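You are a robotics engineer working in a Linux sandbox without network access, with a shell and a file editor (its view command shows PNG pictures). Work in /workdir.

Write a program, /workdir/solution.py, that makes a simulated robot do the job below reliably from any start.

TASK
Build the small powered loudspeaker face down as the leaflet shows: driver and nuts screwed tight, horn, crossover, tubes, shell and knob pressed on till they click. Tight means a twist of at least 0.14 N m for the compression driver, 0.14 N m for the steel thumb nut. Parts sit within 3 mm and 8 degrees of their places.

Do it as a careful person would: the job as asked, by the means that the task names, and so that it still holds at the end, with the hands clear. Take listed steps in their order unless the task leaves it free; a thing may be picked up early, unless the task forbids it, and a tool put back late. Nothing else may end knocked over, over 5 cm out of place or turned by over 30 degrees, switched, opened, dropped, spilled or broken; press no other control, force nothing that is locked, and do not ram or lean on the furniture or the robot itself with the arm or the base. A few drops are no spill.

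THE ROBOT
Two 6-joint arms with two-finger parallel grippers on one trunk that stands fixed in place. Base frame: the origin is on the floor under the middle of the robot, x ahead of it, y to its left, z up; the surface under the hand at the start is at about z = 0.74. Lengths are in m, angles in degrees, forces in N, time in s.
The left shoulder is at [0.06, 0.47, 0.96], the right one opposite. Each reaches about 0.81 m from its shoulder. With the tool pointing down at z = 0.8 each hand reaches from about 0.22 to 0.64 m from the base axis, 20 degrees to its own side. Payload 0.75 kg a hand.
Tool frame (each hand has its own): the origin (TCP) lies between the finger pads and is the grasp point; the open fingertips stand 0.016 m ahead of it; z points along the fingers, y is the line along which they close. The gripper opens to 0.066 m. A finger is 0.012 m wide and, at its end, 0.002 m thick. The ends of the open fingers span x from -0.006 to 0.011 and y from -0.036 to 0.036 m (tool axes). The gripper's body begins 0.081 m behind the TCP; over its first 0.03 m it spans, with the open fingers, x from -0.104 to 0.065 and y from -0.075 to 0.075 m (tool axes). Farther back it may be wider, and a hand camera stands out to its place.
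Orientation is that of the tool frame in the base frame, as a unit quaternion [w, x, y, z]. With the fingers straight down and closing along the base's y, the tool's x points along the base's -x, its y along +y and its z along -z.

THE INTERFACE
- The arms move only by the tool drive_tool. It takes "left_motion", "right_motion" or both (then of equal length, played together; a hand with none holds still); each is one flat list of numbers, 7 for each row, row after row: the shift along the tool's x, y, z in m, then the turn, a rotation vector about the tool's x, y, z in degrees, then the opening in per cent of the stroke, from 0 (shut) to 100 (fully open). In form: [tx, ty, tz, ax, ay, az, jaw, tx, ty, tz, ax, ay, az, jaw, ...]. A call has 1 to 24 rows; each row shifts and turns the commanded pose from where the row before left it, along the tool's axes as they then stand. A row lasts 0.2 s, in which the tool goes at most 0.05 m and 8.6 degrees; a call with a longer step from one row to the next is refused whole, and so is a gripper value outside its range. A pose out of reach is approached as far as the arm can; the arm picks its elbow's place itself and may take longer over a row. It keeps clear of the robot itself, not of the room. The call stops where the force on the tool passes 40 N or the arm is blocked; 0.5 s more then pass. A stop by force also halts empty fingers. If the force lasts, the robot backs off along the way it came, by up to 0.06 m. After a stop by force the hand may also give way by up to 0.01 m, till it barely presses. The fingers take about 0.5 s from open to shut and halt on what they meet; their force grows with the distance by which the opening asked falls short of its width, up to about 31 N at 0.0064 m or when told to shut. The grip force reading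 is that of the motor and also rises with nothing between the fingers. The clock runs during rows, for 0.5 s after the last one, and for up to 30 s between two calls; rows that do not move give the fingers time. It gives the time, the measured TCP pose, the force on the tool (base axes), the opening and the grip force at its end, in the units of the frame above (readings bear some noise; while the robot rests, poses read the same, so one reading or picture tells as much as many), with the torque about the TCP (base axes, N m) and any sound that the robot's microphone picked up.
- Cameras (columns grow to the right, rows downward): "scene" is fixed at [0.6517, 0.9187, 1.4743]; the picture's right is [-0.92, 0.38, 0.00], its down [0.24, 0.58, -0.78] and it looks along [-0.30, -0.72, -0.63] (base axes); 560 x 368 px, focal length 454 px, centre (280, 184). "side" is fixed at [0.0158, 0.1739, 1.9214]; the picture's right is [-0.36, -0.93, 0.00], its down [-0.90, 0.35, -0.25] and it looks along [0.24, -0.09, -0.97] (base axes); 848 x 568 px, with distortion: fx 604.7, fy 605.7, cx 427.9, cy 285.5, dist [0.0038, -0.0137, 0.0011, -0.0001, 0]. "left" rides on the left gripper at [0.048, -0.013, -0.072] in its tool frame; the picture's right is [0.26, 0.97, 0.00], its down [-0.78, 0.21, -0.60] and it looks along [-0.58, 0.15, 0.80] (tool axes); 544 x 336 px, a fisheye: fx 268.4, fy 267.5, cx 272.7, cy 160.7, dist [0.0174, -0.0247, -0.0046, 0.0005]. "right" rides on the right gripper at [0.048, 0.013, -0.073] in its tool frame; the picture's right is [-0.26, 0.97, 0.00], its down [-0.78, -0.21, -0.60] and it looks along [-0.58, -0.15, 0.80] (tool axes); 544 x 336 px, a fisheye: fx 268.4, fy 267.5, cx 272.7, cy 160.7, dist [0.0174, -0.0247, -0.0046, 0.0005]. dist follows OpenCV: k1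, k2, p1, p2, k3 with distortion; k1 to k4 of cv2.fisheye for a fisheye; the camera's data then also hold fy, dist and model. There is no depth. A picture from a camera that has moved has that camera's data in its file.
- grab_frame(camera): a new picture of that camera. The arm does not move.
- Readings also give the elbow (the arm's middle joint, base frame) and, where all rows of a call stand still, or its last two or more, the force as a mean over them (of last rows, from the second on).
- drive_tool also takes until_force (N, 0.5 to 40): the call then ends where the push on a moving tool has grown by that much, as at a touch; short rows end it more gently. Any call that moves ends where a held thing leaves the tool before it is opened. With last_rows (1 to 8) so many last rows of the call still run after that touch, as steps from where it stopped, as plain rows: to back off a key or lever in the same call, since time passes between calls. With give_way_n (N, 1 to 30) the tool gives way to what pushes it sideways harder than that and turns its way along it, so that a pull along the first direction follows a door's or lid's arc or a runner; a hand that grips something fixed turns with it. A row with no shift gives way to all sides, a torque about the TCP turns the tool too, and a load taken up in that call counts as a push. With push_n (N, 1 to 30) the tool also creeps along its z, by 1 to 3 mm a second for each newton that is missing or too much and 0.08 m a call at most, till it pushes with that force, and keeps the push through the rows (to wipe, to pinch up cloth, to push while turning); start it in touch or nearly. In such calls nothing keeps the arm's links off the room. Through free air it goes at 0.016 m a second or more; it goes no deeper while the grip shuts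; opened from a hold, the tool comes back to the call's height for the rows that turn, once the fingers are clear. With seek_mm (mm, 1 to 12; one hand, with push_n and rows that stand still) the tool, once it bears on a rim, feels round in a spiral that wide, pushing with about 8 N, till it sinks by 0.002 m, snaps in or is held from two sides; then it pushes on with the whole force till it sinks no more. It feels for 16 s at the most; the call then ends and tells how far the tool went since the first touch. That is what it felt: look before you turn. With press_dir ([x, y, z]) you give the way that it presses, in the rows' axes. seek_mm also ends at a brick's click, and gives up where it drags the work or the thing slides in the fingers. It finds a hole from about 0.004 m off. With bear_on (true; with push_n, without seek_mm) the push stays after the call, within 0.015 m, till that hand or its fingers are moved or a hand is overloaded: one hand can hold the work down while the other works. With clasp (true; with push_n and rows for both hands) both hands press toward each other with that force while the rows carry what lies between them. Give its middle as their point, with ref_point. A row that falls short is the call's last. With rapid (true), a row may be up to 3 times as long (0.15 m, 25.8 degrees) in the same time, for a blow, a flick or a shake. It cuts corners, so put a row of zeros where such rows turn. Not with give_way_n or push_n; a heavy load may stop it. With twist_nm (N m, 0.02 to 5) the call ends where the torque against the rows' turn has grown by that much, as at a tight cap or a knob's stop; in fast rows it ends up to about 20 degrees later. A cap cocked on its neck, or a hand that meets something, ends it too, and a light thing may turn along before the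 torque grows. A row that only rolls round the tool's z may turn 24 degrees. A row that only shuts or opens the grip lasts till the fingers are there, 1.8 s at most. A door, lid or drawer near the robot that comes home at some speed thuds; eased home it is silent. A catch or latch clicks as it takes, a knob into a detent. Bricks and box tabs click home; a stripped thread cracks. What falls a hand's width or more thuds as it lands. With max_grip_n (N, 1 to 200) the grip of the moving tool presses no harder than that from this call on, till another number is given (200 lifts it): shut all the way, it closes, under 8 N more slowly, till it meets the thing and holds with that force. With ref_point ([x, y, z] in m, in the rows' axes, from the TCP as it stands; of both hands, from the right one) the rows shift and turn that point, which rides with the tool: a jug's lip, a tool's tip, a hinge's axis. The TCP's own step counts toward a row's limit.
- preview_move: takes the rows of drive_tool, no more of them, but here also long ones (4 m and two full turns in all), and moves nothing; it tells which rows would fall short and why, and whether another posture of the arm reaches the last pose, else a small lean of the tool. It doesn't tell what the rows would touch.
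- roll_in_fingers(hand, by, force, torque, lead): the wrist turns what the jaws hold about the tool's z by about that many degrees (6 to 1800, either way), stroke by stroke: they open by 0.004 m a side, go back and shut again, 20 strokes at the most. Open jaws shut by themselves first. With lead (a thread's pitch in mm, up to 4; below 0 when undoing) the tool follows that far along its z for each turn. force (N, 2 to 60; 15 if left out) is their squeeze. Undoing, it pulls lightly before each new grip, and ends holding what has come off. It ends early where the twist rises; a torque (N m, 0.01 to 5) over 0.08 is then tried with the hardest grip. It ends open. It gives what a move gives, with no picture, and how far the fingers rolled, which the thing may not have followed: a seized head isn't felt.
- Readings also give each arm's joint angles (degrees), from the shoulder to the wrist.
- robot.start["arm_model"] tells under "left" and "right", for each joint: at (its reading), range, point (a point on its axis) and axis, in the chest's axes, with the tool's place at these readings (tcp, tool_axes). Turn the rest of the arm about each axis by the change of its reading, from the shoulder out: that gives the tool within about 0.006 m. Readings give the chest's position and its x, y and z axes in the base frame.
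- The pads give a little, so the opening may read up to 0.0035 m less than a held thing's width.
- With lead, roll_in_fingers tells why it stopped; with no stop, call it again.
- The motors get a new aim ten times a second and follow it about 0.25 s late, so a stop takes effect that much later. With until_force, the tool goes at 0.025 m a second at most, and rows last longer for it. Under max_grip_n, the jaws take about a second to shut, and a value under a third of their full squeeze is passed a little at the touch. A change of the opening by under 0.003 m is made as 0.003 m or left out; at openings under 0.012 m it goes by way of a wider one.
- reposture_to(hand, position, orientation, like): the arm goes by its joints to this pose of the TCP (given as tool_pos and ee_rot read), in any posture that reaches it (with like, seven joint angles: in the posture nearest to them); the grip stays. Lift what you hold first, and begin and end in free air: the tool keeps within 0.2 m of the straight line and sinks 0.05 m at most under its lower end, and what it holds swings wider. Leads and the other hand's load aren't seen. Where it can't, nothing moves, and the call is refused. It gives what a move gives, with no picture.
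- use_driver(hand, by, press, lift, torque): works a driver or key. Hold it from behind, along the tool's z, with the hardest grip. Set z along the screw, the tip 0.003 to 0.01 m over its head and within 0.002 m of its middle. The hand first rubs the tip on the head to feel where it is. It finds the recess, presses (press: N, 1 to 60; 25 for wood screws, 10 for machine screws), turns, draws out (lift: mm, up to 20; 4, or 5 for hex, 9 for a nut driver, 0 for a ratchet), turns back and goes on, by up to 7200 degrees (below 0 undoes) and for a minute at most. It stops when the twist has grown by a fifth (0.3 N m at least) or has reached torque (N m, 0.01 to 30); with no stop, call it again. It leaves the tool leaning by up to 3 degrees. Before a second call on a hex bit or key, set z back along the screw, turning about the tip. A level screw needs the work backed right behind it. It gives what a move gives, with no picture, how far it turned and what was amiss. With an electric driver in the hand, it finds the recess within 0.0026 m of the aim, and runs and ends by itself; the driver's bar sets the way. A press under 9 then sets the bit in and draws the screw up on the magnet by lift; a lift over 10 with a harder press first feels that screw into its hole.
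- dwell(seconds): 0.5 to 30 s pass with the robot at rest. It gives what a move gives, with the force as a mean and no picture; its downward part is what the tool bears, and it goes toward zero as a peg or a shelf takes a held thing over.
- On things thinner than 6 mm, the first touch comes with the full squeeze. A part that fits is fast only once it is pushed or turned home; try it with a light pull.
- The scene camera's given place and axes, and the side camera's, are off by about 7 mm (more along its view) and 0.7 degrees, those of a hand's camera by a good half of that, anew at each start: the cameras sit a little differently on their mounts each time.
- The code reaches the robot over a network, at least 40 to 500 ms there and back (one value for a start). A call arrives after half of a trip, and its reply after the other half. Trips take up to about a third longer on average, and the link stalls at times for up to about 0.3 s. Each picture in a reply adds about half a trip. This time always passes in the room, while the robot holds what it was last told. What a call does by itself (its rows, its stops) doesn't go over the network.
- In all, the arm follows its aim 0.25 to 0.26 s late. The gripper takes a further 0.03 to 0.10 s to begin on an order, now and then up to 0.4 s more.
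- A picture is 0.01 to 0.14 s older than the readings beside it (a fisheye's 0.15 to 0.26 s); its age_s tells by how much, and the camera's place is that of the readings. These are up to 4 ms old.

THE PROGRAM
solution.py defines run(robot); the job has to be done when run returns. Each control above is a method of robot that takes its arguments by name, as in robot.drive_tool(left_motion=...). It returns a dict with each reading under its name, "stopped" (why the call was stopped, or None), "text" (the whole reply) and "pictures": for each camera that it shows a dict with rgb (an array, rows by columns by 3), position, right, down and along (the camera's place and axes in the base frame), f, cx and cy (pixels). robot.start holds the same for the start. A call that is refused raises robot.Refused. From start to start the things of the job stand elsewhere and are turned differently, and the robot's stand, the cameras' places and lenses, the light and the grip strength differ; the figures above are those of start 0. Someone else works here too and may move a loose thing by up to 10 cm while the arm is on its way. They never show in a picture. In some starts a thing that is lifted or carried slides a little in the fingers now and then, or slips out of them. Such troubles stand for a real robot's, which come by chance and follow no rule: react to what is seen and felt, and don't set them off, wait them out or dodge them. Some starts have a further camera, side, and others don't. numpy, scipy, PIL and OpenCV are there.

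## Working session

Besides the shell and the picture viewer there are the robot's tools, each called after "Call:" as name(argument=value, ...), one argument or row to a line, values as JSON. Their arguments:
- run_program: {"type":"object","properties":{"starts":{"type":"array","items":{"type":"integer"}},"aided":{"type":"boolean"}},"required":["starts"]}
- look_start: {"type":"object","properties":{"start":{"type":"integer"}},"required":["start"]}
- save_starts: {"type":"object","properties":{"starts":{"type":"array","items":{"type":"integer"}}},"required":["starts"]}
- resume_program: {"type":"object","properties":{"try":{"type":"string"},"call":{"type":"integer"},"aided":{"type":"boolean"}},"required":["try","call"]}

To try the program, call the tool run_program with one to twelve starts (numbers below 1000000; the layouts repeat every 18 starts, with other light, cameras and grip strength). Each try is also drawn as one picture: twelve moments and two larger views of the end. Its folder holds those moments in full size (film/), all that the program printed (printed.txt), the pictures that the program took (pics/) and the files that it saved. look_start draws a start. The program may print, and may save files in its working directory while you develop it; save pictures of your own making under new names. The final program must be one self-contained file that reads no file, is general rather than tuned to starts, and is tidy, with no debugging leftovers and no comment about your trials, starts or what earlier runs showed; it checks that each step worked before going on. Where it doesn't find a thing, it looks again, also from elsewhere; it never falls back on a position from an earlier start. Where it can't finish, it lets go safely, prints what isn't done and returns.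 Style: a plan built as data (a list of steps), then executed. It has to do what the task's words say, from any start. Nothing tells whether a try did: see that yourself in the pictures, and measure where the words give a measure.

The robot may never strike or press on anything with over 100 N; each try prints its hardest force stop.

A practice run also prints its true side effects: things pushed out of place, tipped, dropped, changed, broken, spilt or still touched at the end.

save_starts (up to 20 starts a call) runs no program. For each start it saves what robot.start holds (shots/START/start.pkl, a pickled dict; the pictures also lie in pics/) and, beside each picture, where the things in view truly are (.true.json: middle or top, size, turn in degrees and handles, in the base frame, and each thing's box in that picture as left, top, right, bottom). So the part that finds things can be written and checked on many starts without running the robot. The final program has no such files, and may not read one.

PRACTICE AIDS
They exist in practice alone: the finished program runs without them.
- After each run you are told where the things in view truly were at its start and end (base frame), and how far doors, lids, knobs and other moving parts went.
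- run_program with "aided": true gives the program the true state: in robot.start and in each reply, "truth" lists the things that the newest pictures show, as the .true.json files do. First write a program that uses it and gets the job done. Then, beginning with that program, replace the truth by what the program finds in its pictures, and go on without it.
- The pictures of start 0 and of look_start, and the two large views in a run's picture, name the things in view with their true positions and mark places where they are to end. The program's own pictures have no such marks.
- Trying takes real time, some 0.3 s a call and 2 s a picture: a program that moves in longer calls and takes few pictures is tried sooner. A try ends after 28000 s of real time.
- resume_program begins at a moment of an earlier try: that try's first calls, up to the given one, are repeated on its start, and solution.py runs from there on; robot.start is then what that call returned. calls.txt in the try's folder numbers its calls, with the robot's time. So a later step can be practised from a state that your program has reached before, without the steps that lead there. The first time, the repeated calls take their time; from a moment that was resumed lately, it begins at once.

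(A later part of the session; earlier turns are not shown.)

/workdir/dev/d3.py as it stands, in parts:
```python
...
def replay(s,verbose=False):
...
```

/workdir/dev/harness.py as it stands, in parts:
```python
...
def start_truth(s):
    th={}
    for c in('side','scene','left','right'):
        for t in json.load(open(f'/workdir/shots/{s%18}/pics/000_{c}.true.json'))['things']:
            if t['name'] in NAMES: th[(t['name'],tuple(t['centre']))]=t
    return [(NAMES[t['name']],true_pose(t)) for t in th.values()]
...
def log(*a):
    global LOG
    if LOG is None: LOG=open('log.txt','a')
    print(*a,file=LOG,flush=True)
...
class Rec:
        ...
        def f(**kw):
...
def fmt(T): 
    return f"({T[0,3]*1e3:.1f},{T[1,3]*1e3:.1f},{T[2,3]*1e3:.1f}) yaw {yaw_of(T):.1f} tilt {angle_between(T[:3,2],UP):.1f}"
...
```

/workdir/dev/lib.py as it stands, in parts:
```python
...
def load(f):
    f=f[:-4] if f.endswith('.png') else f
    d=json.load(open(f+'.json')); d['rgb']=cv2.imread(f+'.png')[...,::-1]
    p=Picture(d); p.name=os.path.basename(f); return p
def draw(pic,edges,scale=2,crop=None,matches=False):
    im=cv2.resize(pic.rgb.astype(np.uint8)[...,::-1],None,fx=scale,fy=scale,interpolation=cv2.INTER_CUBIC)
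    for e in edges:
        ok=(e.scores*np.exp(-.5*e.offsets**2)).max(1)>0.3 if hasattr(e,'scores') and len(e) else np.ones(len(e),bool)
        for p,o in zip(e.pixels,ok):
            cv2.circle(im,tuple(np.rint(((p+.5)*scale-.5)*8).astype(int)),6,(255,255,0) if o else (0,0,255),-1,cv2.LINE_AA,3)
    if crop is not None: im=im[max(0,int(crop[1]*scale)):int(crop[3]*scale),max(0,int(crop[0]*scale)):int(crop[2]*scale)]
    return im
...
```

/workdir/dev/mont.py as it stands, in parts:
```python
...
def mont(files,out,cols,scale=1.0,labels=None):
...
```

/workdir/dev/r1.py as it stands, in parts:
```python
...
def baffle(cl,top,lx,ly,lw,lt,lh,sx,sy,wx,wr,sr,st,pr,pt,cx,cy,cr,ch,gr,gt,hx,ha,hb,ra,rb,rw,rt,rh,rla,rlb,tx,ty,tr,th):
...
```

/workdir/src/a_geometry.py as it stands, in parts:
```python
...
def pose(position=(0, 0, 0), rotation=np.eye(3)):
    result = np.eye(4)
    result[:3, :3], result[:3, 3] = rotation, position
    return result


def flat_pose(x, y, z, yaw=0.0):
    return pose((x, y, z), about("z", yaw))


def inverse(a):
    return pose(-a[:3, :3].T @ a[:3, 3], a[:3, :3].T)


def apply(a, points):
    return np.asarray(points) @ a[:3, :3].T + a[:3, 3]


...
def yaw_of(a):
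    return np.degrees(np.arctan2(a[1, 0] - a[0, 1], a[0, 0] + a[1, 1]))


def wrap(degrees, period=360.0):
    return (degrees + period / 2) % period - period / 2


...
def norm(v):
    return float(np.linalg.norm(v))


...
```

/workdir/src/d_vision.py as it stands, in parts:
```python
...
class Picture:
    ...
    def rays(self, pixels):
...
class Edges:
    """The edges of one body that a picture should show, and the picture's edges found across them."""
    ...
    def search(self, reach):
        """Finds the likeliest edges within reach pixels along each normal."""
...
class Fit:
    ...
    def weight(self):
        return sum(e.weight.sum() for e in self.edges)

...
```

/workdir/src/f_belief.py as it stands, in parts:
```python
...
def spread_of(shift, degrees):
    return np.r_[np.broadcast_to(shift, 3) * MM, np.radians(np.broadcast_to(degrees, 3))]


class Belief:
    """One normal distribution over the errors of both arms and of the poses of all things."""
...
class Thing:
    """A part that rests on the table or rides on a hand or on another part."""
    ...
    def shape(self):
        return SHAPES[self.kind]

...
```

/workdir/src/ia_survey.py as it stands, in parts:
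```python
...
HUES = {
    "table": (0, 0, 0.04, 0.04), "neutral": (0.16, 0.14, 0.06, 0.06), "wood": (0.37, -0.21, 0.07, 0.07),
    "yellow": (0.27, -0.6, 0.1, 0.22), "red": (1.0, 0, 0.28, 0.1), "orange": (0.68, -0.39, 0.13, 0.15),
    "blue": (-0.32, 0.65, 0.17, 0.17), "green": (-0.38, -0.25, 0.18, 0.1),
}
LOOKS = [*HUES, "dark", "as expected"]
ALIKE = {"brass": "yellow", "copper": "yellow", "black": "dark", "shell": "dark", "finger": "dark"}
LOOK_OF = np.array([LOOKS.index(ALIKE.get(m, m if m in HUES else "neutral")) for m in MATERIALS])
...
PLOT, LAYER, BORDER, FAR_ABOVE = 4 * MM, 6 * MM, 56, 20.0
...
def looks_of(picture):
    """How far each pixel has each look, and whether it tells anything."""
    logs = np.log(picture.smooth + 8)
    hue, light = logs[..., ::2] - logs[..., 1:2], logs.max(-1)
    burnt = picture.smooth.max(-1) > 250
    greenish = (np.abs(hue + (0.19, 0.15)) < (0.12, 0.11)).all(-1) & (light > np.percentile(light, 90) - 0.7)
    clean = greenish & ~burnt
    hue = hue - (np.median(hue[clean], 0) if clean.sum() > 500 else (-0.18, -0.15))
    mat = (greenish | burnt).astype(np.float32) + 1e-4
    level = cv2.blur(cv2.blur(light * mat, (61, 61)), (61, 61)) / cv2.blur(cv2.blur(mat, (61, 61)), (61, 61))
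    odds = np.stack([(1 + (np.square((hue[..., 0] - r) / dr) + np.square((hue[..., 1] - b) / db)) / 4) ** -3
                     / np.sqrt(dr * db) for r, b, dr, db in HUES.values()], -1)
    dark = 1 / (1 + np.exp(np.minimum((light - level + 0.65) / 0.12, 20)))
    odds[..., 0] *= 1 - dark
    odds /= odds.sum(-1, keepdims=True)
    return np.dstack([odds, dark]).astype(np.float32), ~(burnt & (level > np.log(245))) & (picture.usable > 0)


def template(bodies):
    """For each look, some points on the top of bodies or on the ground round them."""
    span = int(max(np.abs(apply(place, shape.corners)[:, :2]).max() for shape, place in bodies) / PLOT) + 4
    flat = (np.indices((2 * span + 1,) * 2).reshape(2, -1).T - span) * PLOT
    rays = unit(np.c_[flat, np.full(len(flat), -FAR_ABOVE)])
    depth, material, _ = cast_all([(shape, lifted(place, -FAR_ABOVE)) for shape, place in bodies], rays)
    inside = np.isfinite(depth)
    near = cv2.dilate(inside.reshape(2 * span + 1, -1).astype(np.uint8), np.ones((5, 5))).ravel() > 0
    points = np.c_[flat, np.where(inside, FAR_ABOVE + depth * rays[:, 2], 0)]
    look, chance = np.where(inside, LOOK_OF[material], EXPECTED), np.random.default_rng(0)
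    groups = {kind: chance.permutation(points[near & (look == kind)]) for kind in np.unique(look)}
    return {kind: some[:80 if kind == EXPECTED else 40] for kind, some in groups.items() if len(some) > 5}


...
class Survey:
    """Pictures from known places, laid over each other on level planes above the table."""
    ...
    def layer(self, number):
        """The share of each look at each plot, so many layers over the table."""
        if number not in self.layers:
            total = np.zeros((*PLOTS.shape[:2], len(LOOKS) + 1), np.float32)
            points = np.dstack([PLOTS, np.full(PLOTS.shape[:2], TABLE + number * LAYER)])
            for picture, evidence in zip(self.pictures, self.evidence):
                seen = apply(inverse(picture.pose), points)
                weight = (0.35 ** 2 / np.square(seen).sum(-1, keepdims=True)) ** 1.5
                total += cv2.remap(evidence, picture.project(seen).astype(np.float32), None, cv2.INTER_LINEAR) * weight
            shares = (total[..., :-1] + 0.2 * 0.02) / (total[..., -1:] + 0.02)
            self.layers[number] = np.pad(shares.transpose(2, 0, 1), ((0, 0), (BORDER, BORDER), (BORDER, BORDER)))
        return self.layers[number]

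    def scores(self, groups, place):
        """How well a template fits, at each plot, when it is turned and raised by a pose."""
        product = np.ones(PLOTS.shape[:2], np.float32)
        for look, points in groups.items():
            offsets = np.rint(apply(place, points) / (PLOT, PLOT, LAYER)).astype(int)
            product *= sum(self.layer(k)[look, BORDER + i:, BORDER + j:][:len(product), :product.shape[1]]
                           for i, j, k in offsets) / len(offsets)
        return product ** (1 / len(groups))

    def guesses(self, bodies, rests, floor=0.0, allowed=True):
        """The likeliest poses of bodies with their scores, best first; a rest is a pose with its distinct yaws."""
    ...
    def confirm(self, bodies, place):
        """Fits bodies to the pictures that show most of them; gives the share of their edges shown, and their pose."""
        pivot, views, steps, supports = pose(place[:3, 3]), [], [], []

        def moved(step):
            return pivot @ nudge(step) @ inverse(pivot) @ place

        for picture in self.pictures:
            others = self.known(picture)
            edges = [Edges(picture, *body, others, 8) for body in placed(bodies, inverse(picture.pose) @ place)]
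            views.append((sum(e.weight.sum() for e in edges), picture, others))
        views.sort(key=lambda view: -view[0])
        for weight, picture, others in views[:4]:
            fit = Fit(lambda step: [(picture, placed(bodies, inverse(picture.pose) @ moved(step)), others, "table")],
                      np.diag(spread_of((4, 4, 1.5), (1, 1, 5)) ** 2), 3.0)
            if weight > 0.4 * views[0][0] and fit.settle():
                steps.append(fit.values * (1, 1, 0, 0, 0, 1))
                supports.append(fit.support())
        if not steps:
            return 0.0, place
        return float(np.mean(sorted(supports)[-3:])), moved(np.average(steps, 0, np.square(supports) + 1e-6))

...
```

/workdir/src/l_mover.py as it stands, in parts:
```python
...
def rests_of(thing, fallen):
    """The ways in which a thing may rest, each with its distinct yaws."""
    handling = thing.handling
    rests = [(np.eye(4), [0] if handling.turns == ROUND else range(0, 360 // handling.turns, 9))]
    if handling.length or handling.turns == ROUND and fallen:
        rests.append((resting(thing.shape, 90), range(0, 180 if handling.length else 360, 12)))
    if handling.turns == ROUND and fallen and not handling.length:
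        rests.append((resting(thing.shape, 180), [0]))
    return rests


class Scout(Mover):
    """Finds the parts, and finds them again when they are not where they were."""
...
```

```bash
cd /workdir/dev; cat > d4.py <<'E'
from harness import *
def pics(s):
    start,scene,rec=pickle.load(open(glob.glob(f'/workdir/runs/01[78]_start{s}/survey.pkl')[0],'rb'))
    return [start['pictures'][h] for h in('left','right')]+[d for h,rep,d in rec]
if __name__=='__main__':
    s=int(sys.argv[1]); P=pics(s); idx=list(map(int,sys.argv[2:])) or range(len(P))
    mont([np.asarray(P[i]['rgb'],np.uint8)[...,::-1] for i in idx],'/workdir/view/a.png',4,.7)
    print([(k,fmt(T)) for k,T in start_truth(s) if k in('baffle','shell','horn')])
E
python3 d4.py 12
```

```text
[('baffle', '(493.0,87.0,740.0) yaw -92.0 tilt 0.0'), ('horn', '(361.0,-138.0,740.0) yaw 62.0 tilt 0.0'), ('shell', '(451.4,445.4,740.0) yaw -13.0 tilt 0.0')]
```

View /workdir/view/a.png

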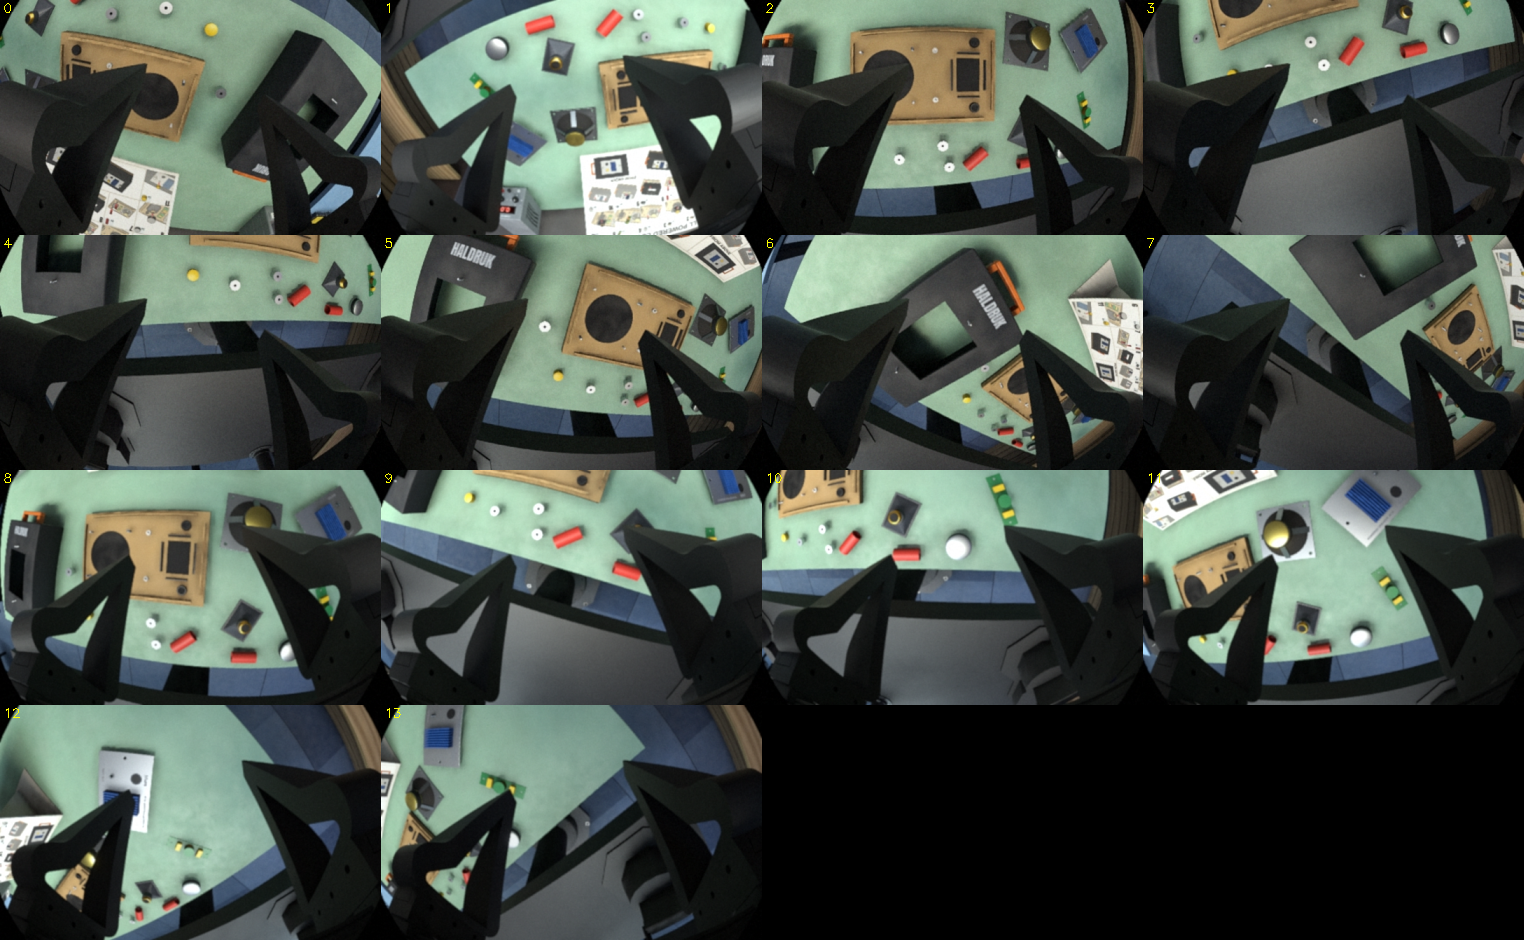

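```bash
cd /workdir/dev; cat > d5.py <<'E'
from d3 import *
COL=np.array([(150,220,150),(128,128,128),(80,150,200),(0,230,230),(0,0,220),(0,120,255),(200,80,0),(0,120,0),(0,0,0),(255,255,255)],float)
def paint(L):
    im=np.tensordot(L[:8].transpose(1,2,0),COL[:8],1)*(1-L[8][...,None]); return im[BORDER-10:-BORDER+10,BORDER-10:-BORDER+10][::-1,::-1].clip(0,255).astype(np.uint8).copy()
if __name__=='__main__':
    def fb(self,pictures):
        ims=[]
        for i,p in enumerate(pictures):
            S=Survey([p],[]); g=S.guesses([(self.baffle.shape,np.eye(4))],rests_of(self.baffle,False))[:2]
            print(i,[(round(a,2),fmt(b)) for a,b in g]); ims.append(paint(S.layer(3)))
        mont(ims,'/workdir/view/a.png',4,1); raise Enough
    Scout.find_baffle=fb
    replay(int(sys.argv[1]))
E
OMP_NUM_THREADS=1 python3 d5.py 12
```

```text
0 [(0.48, '(512.0,100.0,740.0) yaw -90.0 tilt 0.0'), (0.48, '(520.0,256.0,740.0) yaw 81.0 tilt 0.0')]
1 [(0.52, '(528.0,-92.0,740.0) yaw -72.0 tilt 0.0'), (0.43, '(476.0,-128.0,740.0) yaw -18.0 tilt 0.0')]
2 [(0.53, '(572.0,-108.0,740.0) yaw -63.0 tilt 0.0'), (0.48, '(536.0,-88.0,740.0) yaw -72.0 tilt 0.0')]
3 [(0.41, '(508.0,244.0,740.0) yaw 72.0 tilt 0.0'), (0.41, '(520.0,108.0,740.0) yaw 81.0 tilt 0.0')]
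4 [(0.38, '(436.0,580.0,740.0) yaw 162.0 tilt 0.0'), (0.38, '(360.0,104.0,740.0) yaw 171.0 tilt 0.0')]
5 [(0.51, '(556.0,72.0,740.0) yaw -63.0 tilt 0.0'), (0.5, '(504.0,104.0,740.0) yaw 99.0 tilt 0.0')]
6 [(0.47, '(540.0,388.0,740.0) yaw 45.0 tilt 0.0'), (0.47, '(540.0,368.0,740.0) yaw 27.0 tilt 0.0')]
7 [(0.5, '(536.0,132.0,740.0) yaw -63.0 tilt 0.0'), (0.47, '(544.0,284.0,740.0) yaw 45.0 tilt 0.0')]
8 [(0.48, '(480.0,92.0,740.0) yaw 99.0 tilt 0.0'), (0.47, '(548.0,-84.0,740.0) yaw -72.0 tilt 0.0')]
9 [(0.4, '(400.0,420.0,740.0) yaw -171.0 tilt 0.0'), (0.39, '(352.0,472.0,740.0) yaw -99.0 tilt 0.0')]
10 [(0.41, '(452.0,88.0,740.0) yaw 99.0 tilt 0.0'), (0.37, '(492.0,96.0,740.0) yaw -90.0 tilt 0.0')]
11 [(0.46, '(552.0,-96.0,740.0) yaw -72.0 tilt 0.0'), (0.44, '(520.0,452.0,740.0) yaw -63.0 tilt 0.0')]
12 [(0.36, '(720.0,-56.0,740.0) yaw -45.0 tilt 0.0'), (0.36, '(760.0,-36.0,740.0) yaw -81.0 tilt 0.0')]
13 [(0.44, '(556.0,-84.0,740.0) yaw -72.0 tilt 0.0'), (0.44, '(572.0,-100.0,740.0) yaw -99.0 tilt 0.0')]
```

View /workdir/view/a.png

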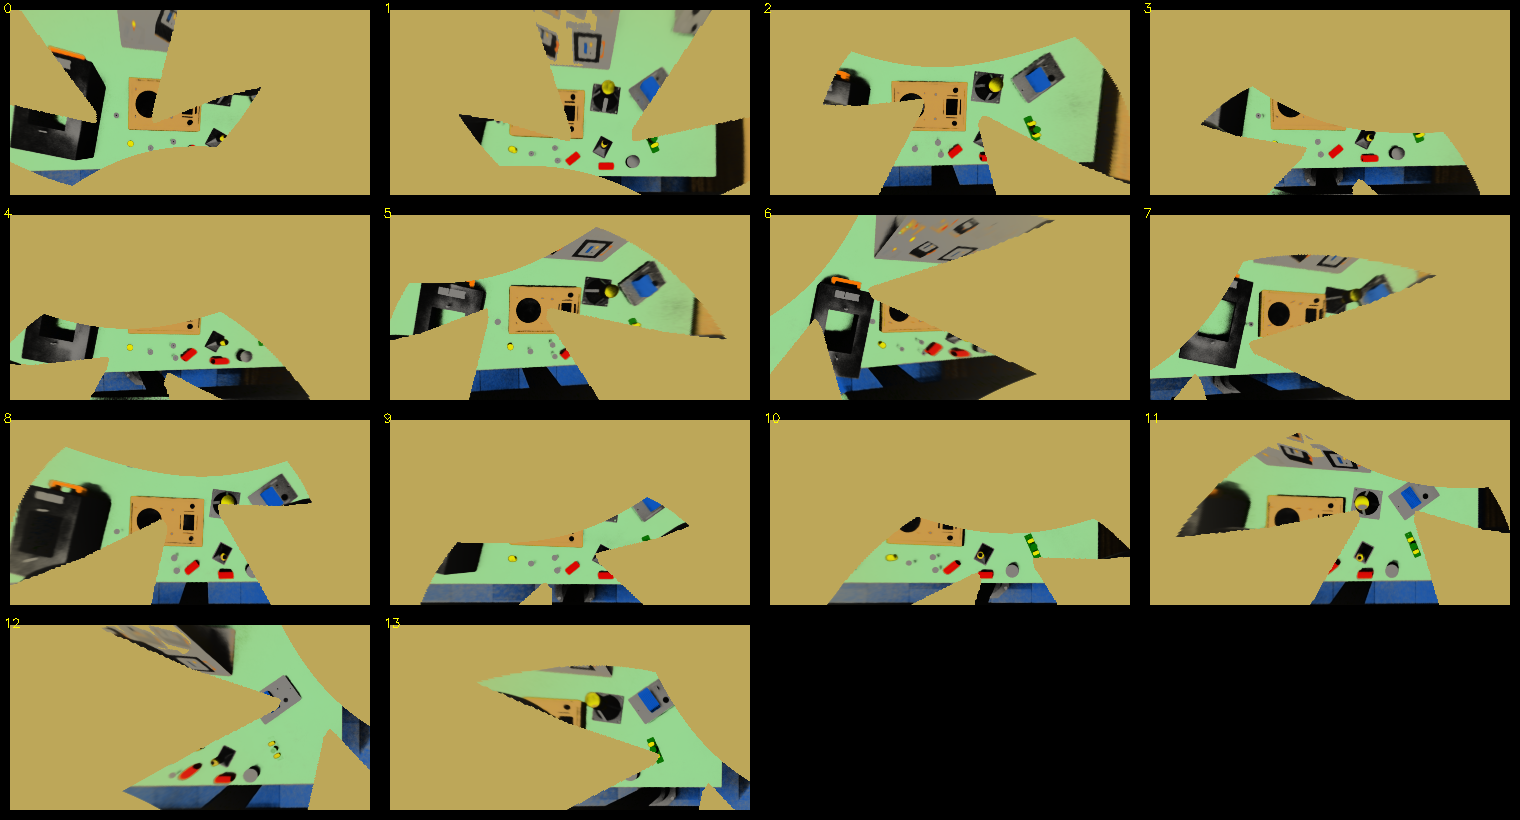

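```bash
cd /workdir/dev; sed -i 's/for kind, some in groups.items() if len(some) > 5}/for kind, some in groups.items()\n            if len(some) > max(5, 0.015 * inside.sum())}/' ../src/ia_survey.py; cat > d6.py <<'E'
from d5 import *
ims=[]
def fm(self,pictures,fallen):
    S=Survey(pictures,self.things); g=S.guesses([(SHAPES['shell'],np.eye(4))],[(np.eye(4),range(0,360,9))])[:3]
    print([(round(a,2),fmt(b)) for a,b in g],[fmt(T) for k,T in start_truth(s) if k=='shell'])
    ims.extend([paint(S.layer(15)),np.dstack([(S.layer(15)[8]*255).astype(np.uint8)[BORDER-10:-BORDER+10,BORDER-10:-BORDER+10][::-1,::-1]]*3)]); raise Enough
Scout.find_missing=fm
for s in map(int,sys.argv[1:]): replay(s)
mont(ims,'/workdir/view/a.png',4,1)
E
OMP_NUM_THREADS=1 python3 d6.py 15 12 0 4 16 17
```

```text
[(0.44, '(416.0,448.0,740.0) yaw 63.0 tilt 0.0'), (0.38, '(616.0,488.0,740.0) yaw 54.0 tilt 0.0'), (0.38, '(456.0,428.0,740.0) yaw 81.0 tilt 0.0')] ['(394.4,457.7,740.0) yaw 55.0 tilt 0.0']
[(0.45, '(444.0,440.0,740.0) yaw -9.0 tilt 0.0'), (0.44, '(444.0,412.0,740.0) yaw 0.0 tilt 0.0'), (0.41, '(452.0,460.0,740.0) yaw -18.0 tilt 0.0')] ['(451.4,445.4,740.0) yaw -13.0 tilt 0.0']
[(0.4, '(556.0,604.0,740.0) yaw 9.0 tilt 0.0'), (0.38, '(596.0,516.0,740.0) yaw 45.0 tilt 0.0'), (0.38, '(616.0,504.0,740.0) yaw 36.0 tilt 0.0')] ['(435.5,441.0,740.0) yaw 120.0 tilt 0.0']
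[(0.38, '(640.0,488.0,740.0) yaw 27.0 tilt 0.0'), (0.37, '(640.0,448.0,740.0) yaw 72.0 tilt 0.0'), (0.37, '(616.0,476.0,740.0) yaw 27.0 tilt 0.0')] ['(470.6,496.4,740.0) yaw 77.0 tilt 0.0']
[(0.35, '(568.0,512.0,740.0) yaw 27.0 tilt 0.0'), (0.35, '(540.0,440.0,740.0) yaw 27.0 tilt 0.0'), (0.35, '(588.0,472.0,740.0) yaw 45.0 tilt 0.0')] ['(523.9,461.2,740.0) yaw 113.0 tilt 0.0']
[(0.36, '(480.0,-528.0,740.0) yaw -18.0 tilt 0.0'), (0.35, '(492.0,-508.0,740.0) yaw -27.0 tilt 0.0'), (0.35, '(532.0,456.0,740.0) yaw 27.0 tilt 0.0')] ['(526.9,498.3,740.0) yaw 122.0 tilt 0.0']
```

View /workdir/view/a.png

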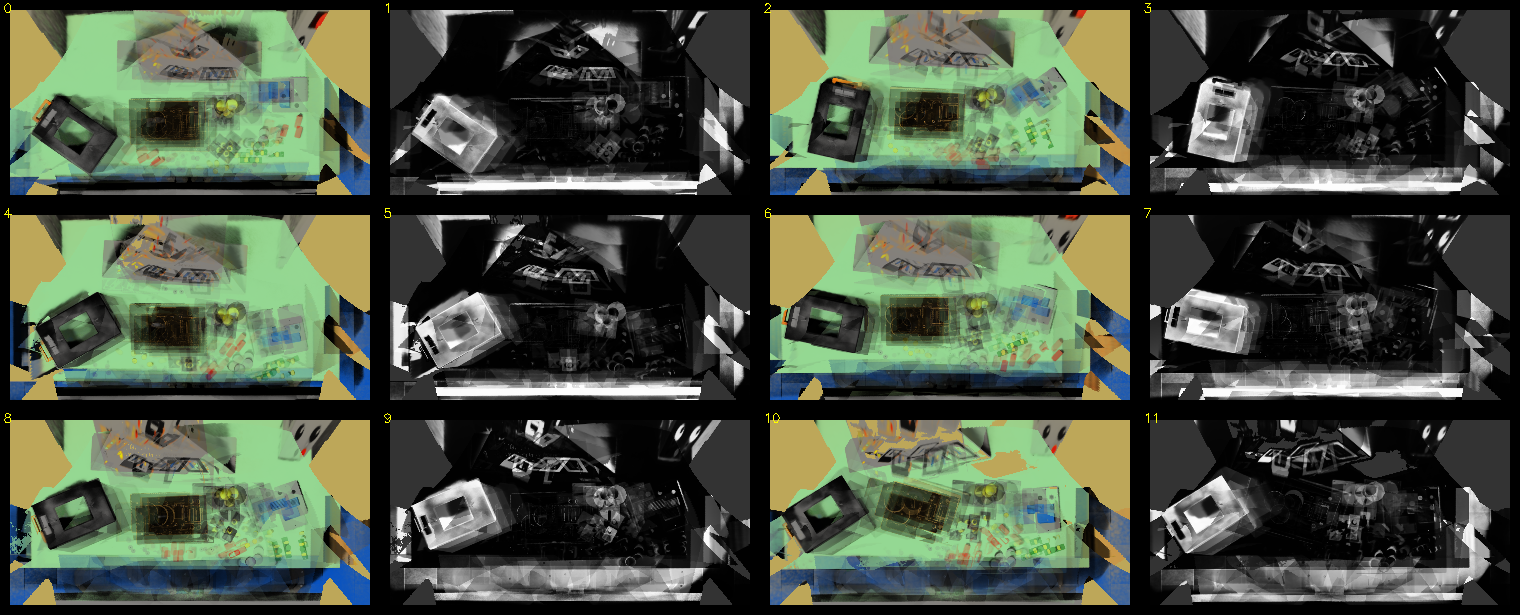

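```bash
cd /workdir/dev; python3 - <<'E'
p='/workdir/src/ia_survey.py'; s=open(p).read()
old=s[s.index("    inside = np.isfinite(depth)\n"):s.index("    look, chance = ")]
new='''    inside = np.isfinite(depth)
    top = np.where(inside, FAR_ABOVE + depth * rays[:, 2], -1).astype(np.float32)
    beside = cv2.dilate(top.reshape(2 * span + 1, -1), np.ones((5, 5))).ravel()
    near, points = beside > -1, np.c_[flat, np.where(inside, top, beside * (np.arange(len(flat)) % 2))]
'''
s=s.replace(old,new)
s=s.replace("For each look, some points on the top of bodies or on the ground round them.","For each look, some points on the top of bodies, or round them at their top and on the ground.")
s=s.replace("""            product *= sum(self.layer(k)[look, BORDER + i:, BORDER + j:][:len(product), :product.shape[1]]
                           for i, j, k in offsets) / len(offsets)""","""            product *= 0.1 + 0.9 * sum(self.layer(k)[look, BORDER + i:, BORDER + j:][:len(product), :product.shape[1]]
                                       for i, j, k in offsets) / len(offsets)""")
s=s.replace("(total[..., :-1] + 0.2 * 0.02)","(total[..., :-1] + 0.1 * 0.02)")
s=s.replace("""        pivot, views, steps, supports = pose(place[:3, 3]), [], [], []
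""","""        pivot, views, steps, supports = pose(place[:3, 3]), [], [], []
        doubt = 3 + 15 * bodies[0][0].size
""").replace("spread_of((4, 4, 1.5), (1, 1, 5))","spread_of((doubt, doubt, 1.5), (1, 1, 5))")
open(p,'w').write(s)
p='/workdir/src/l_mover.py'; s=open(p).read()
s=s.replace("""    rests = [(np.eye(4), [0] if handling.turns == ROUND else range(0, 360 // handling.turns, 9))]
""","""    yaws = [0] if handling.turns == ROUND else range(0, min(360 // handling.turns, 180), 6)
    rests = [(flat_pose(0, 0, 0, half), yaws) for half in (0, 180)[:1 + (handling.turns == 1)]]
""")
open(p,'w').write(s)
E
OMP_NUM_THREADS=1 python3 d6.py 15 12 0 4 16 17;  OMP_NUM_THREADS=1 python3 d3.py 11 | cut -c1-200
```

```text
[(0.49, '(416.0,448.0,740.0) yaw 63.0 tilt 0.0'), (0.41, '(516.0,400.0,740.0) yaw 90.0 tilt 0.0'), (0.38, '(684.0,524.0,740.0) yaw 144.0 tilt 0.0')] ['(394.4,457.7,740.0) yaw 55.0 tilt 0.0']
[(0.58, '(444.0,432.0,740.0) yaw -9.0 tilt 0.0'), (0.45, '(476.0,340.0,740.0) yaw 45.0 tilt 0.0'), (0.44, '(444.0,304.0,740.0) yaw 27.0 tilt 0.0')] ['(451.4,445.4,740.0) yaw -13.0 tilt 0.0']
[(0.39, '(464.0,464.0,740.0) yaw 144.0 tilt 0.0'), (0.39, '(436.0,440.0,740.0) yaw 135.0 tilt 0.0'), (0.38, '(380.0,404.0,740.0) yaw 117.0 tilt 0.0')] ['(435.5,441.0,740.0) yaw 120.0 tilt 0.0']
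[(0.43, '(452.0,500.0,740.0) yaw 81.0 tilt 0.0'), (0.4, '(392.0,520.0,740.0) yaw 63.0 tilt 0.0'), (0.39, '(376.0,524.0,740.0) yaw 63.0 tilt 0.0')] ['(470.6,496.4,740.0) yaw 77.0 tilt 0.0']
[(0.37, '(532.0,460.0,740.0) yaw 108.0 tilt 0.0'), (0.37, '(524.0,440.0,740.0) yaw 27.0 tilt 0.0'), (0.37, '(544.0,420.0,740.0) yaw 27.0 tilt 0.0')] ['(523.9,461.2,740.0) yaw 113.0 tilt 0.0']
[(0.37, '(536.0,444.0,740.0) yaw 36.0 tilt 0.0'), (0.37, '(528.0,424.0,740.0) yaw 45.0 tilt 0.0'), (0.35, '(488.0,-508.0,740.0) yaw -27.0 tilt 0.0')] ['(526.9,498.3,740.0) yaw 122.0 tilt 0.0']
found baffle (424.0,40.0,740.0) yaw -96.0 tilt 0.0
  candidates shell [(0.55, 0.65), (0.53, 0.1), (0.53, 0.56), (0.47, 0.35), (0.46, 0.04), (0.46, 0.18), (0.44, 0.04), (0.44, 0.02)]
found shell (403.5,402.8,740.0) yaw -7.3 tilt 0.0
  candidates amplifier [(0.74, 0.79), (0.58, 0.59), (0.56, 0.25)]
found amplifier (533.4,-467.2,740.0) yaw -148.4 tilt 0.0
  candidates woofer [(0.77, 0.83)]
found woofer (484.8,-248.8,740.0) yaw 23.0 tilt 0.0
  candidates crossover [(0.7, 0.62)]
found crossover (297.8,-433.6,740.0) yaw 113.9 tilt 0.0
  candidates horn [(0.64, 0.74), (0.57, 0.46), (0.52, 0.37), (0.52, 0.34)]
found horn (346.8,-192.5,740.0) yaw 18.5 tilt 0.0
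  candidates driver [(0.76, 0.66), (0.72, 0.25), (0.64, 0.4), (0.62, 0.25), (0.62, 0.27)]
found driver (270.9,-293.1,740.0) yaw -0.0 tilt 0.0
  candidates tube [(0.7, 0.46), (0.69, 0.64), (0.54, 0.04), (0.53, 0.01), (0.53, 0.1)]
found tube (252.0,-27.7,753.3) yaw -5.5 tilt 90.0
  candidates tube [(0.7, 0.46), (0.61, 0.15), (0.58, 0.17), (0.54, 0.04), (0.53, 0.01), (0.53, 0.1)]
  candidates nut [(0.83, 0.8), (0.82, 0.78), (0.81, 0.74), (0.8, 0.62), (0.76, 0.33)]
found nut (279.2,134.6,740.0) yaw -0.0 tilt 0.0
  candidates nut [(0.82, 0.78), (0.81, 0.74), (0.8, 0.62), (0.76, 0.33), (0.72, 0.4)]
found nut (234.0,122.7,740.0) yaw 0.0 tilt 0.0
  candidates nut [(0.81, 0.74), (0.8, 0.62), (0.76, 0.33), (0.72, 0.4), (0.7, 0.41)]
found nut (238.8,56.8,740.0) yaw 0.0 tilt 0.0
  candidates nut [(0.8, 0.62), (0.76, 0.33), (0.72, 0.4), (0.7, 0.41), (0.68, 0.53)]
found nut (368.9,-308.8,740.0) yaw 0.0 tilt 0.0
  candidates knob [(0.71, 0.7)]
found knob (282.6,-77.9,740.0) yaw -0.0 tilt 0.0
  candidates tube [(0.71, 0.8), (0.54, 0.02), (0.54, 0.05)]
found tube (236.1,-224.5,753.3) yaw 52.3 tilt 90.0
11 26s baf1/0 she3/-1 amp1/-0 woo1/-0 cro2/0 hor1/-0 dri6 tub1 nut4 nut4 nut3 nut1 kno6 tub2  
```

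```bash
cd /workdir/dev; cat > d7.py <<'E'
from d5 import *
ims=[]
def fm(self,pictures,fallen):
    S=Survey(pictures,self.things); T=[T for k,T in start_truth(s) if k=='shell'][0]; B=[(SHAPES['shell'],np.eye(4))]
    g=S.guesses(B,[(np.eye(4),range(0,360,6))])[0][1]; G=template(B)
    for P in (T,g):
        out={}
        for look,pts in G.items():
            q=apply(P,pts); ij=np.rint((q[:,:2]-PLOTS[0,0])/PLOT).astype(int)+BORDER; k=np.rint((q[:,2]-TABLE)/LAYER).astype(int)
            out[LOOKS[look]]=round(float(np.mean([S.layer(c)[look,a,b] for (a,b),c in zip(ij,k)])),2)
        print(s,fmt(P),out,'confirm %.2f'%S.confirm(B,P)[0])
    for p in pictures:
        e=Edges(p,SHAPES['shell'],inverse(p.pose)@T,p.fingers)
        if e.weight.sum()>150 and len(ims)<12: ims.append(draw(p,[e.search(3)],1))
    raise Enough
Scout.find_missing=fm
for s in map(int,sys.argv[1:]): replay(s)
mont(ims,'/workdir/view/a.png',3,1)
E
OMP_NUM_THREADS=1 python3 d7.py 15 0 17
```

```text
15 (394.4,457.7,740.0) yaw 55.0 tilt 0.0 {'orange': 0.33, 'dark': 0.53, 'as expected': 0.34} confirm 0.71
15 (424.0,444.0,740.0) yaw 66.0 tilt 0.0 {'orange': 0.29, 'dark': 0.61, 'as expected': 0.44} confirm 0.22
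0 (435.5,441.0,740.0) yaw 120.0 tilt 0.0 {'orange': 0.1, 'dark': 0.62, 'as expected': 0.26} confirm 0.70
0 (464.0,464.0,740.0) yaw 144.0 tilt 0.0 {'orange': 0.17, 'dark': 0.52, 'as expected': 0.35} confirm 0.15
17 (526.9,498.3,740.0) yaw 122.0 tilt 0.0 {'orange': 0.13, 'dark': 0.57, 'as expected': 0.27} confirm 0.71
17 (536.0,444.0,740.0) yaw 36.0 tilt 0.0 {'orange': 0.09, 'dark': 0.52, 'as expected': 0.44} confirm 0.17
```

View /workdir/view/a.png

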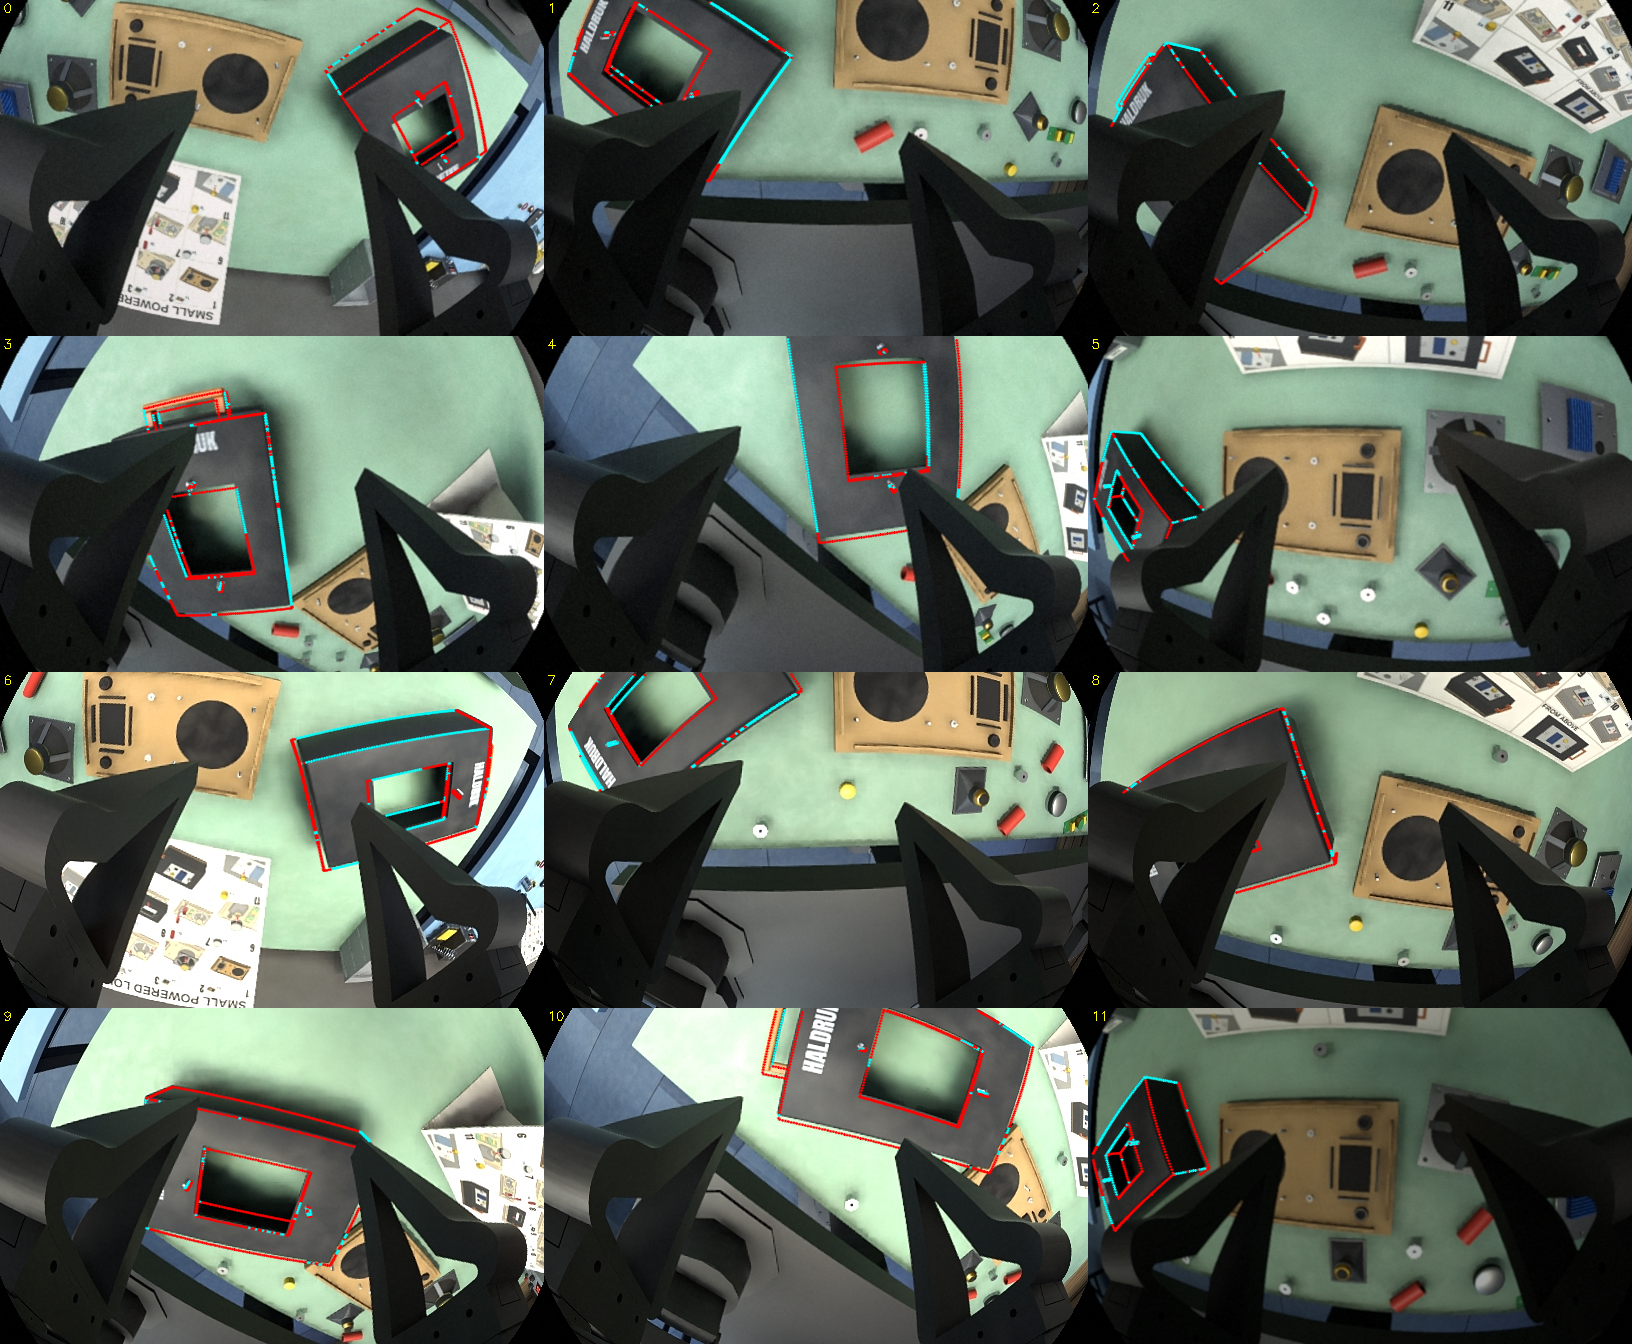

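```bash
cd /workdir/dev; cat > d8.py <<'E'
"""cache state at first find_missing"""
from d3 import *
def one(s):
    def fm(self,pictures,fallen):
        for a in self.arms: a.robot=None; a.picture=None
        for p in pictures: p.seen={}; p.reading=None; p.arm=None; p.data=None; p.smooth=p.smooth.astype(np.float16); p.rgb=p.rgb.astype(np.uint8)
        pickle.dump((pictures,self.things),open(f'/tmp/sv{s}.pkl','wb')); raise Enough
    Scout.find_missing=fm; replay(s)
from multiprocessing import Pool
Pool(2).map(one,[*range(18),23,27,35,41,45,53],1)
E
time OMP_NUM_THREADS=1 python3 d8.py; ls /tmp/sv*.pkl | wc -l
python3 - <<'E'
p='/workdir/src/ia_survey.py'; s=open(p).read()
s=s.replace('LOOKS = [*HUES, "dark", "as expected"]','LOOKS = [*HUES, "dark", "drab", "as expected"]').replace('"shell": "dark"','"shell": "drab"')
s=s.replace("return np.dstack([odds, dark]).astype(np.float32), ~(burnt & (level > np.log(245))) & (picture.usable > 0)",
"""looks = np.dstack([odds, dark, np.maximum(odds[..., 1], dark)]).astype(np.float32)
    return looks, ~(burnt & (level > np.log(245))) & (picture.usable > 0)""")
open(p,'w').write(s)
E
cat > d9.py <<'E'
from harness import *
def one(s):
    P,things=pickle.load(open(f'/tmp/sv{s}.pkl','rb'))
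    for p in P: p.smooth=p.smooth.astype(np.float32); p.rgb=p.rgb.astype(np.float32)
    S=Survey(P,things); T=[T for k,T in start_truth(s) if k=='shell'][0]; B=[(SHAPES['shell'],np.eye(4))]
    t=Thing(Belief(),'shell',HANDLING['shell']); g=sorted(sum((S.guesses(B,[r])[:5] for r in rests_of(t,False)),[]),key=lambda g:-g[0])
    return f"{s}: "+' '.join(f"{a:.2f}[{norm((G-T)[:2,3])*1e3:.0f},{wrap(yaw_of(G)-yaw_of(T)):.0f}]" for a,G in g[:4])
from multiprocessing import Pool
print('\n'.join(Pool(2).map(one,[*range(18),23,27,35,41,45,53],1)))
E
time OMP_NUM_THREADS=1 python3 d9.py
```

```text
24
0: 0.43[37,24] 0.42[5,18] 0.41[70,-6] 0.41[38,-6]
1: 0.49[26,10] 0.48[11,-2] 0.45[184,-68] 0.44[191,-80]
2: 0.59[6,0] 0.57[10,-6] 0.46[38,0] 0.44[78,-6]
3: 0.58[6,2] 0.57[3,-4] 0.52[73,44] 0.51[42,-4]
4: 0.48[9,19] 0.48[7,13] 0.44[73,-11] 0.44[98,-11]
5: 0.66[5,-2] 0.65[40,16] 0.56[42,-14] 0.50[168,-74]
6: 0.41[143,1] 0.41[126,-5] 0.41[20,7] 0.40[163,7]
7: 0.69[2,1] 0.61[26,-11] 0.48[342,-155] 0.47[340,169]
8: 0.58[7,0] 0.58[28,6] 0.55[44,12] 0.46[132,12]
9: 0.54[73,14] 0.54[53,2] 0.52[38,8] 0.51[23,8]
10: 0.66[12,5] 0.61[43,17] 0.48[286,113] 0.48[299,119]
11: 0.65[5,2] 0.60[19,8] 0.55[342,-178] 0.54[335,164]
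12: 0.64[4,1] 0.59[38,13] 0.58[55,19] 0.56[56,7]
13: 0.63[4,-1] 0.48[334,167] 0.48[334,161] 0.48[333,149]
14: 0.61[5,-3] 0.46[185,-81] 0.46[95,39] 0.45[164,-87]
15: 0.55[17,5] 0.45[118,29] 0.40[182,53] 0.40[140,-67]
16: 0.42[8,-5] 0.42[15,-5] 0.40[38,-11] 0.38[35,-83]
17: 0.41[30,-8] 0.41[8,10] 0.41[54,-8] 0.39[586,136]
23: 0.66[7,4] 0.51[180,-80] 0.50[338,-146] 0.50[203,-98]
27: 0.53[73,14] 0.53[53,2] 0.51[101,26] 0.49[18,-10]
35: 0.44[11,-8] 0.42[14,4] 0.42[50,-14] 0.41[69,-20]
41: 0.64[3,4] 0.63[31,10] 0.52[337,-146] 0.52[337,-134]
45: 0.50[45,8] 0.50[112,32] 0.50[65,14] 0.50[57,2]
53: 0.47[7,-2] 0.44[45,-14] 0.42[160,-80] 0.42[179,-80]
real	1m13.313s
user	2m18.598s
sys	0m4.536s

real	0m23.747s
user	0m43.063s
sys	0m2.467s
```

```bash
cd /workdir/dev; cat > d10.py <<'E'
from harness import *
def one(s):
    P,things=pickle.load(open(f'/tmp/sv{s}.pkl','rb'))
    for p in P: p.smooth=p.smooth.astype(np.float32); p.rgb=p.rgb.astype(np.float32)
    S=Survey(P,things); L=S.layer(15); f=lambda a:np.dstack([(a*255).clip(0,255).astype(np.uint8)[BORDER:-BORDER-40,BORDER+170:-BORDER][::-1,::-1]]*3)
    return [f(L[9]),f(L[9]**4),f(L[10]),f(S.layer(0)[10])]
from multiprocessing import Pool
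mont(sum(Pool(2).map(one,[0,1,4,6,9,16,17,45],1),[]),'/workdir/view/a.png',8,1)
E
time OMP_NUM_THREADS=1 python3 d10.py
```

```text
real	0m7.921s
user	0m12.827s
sys	0m1.152s
```

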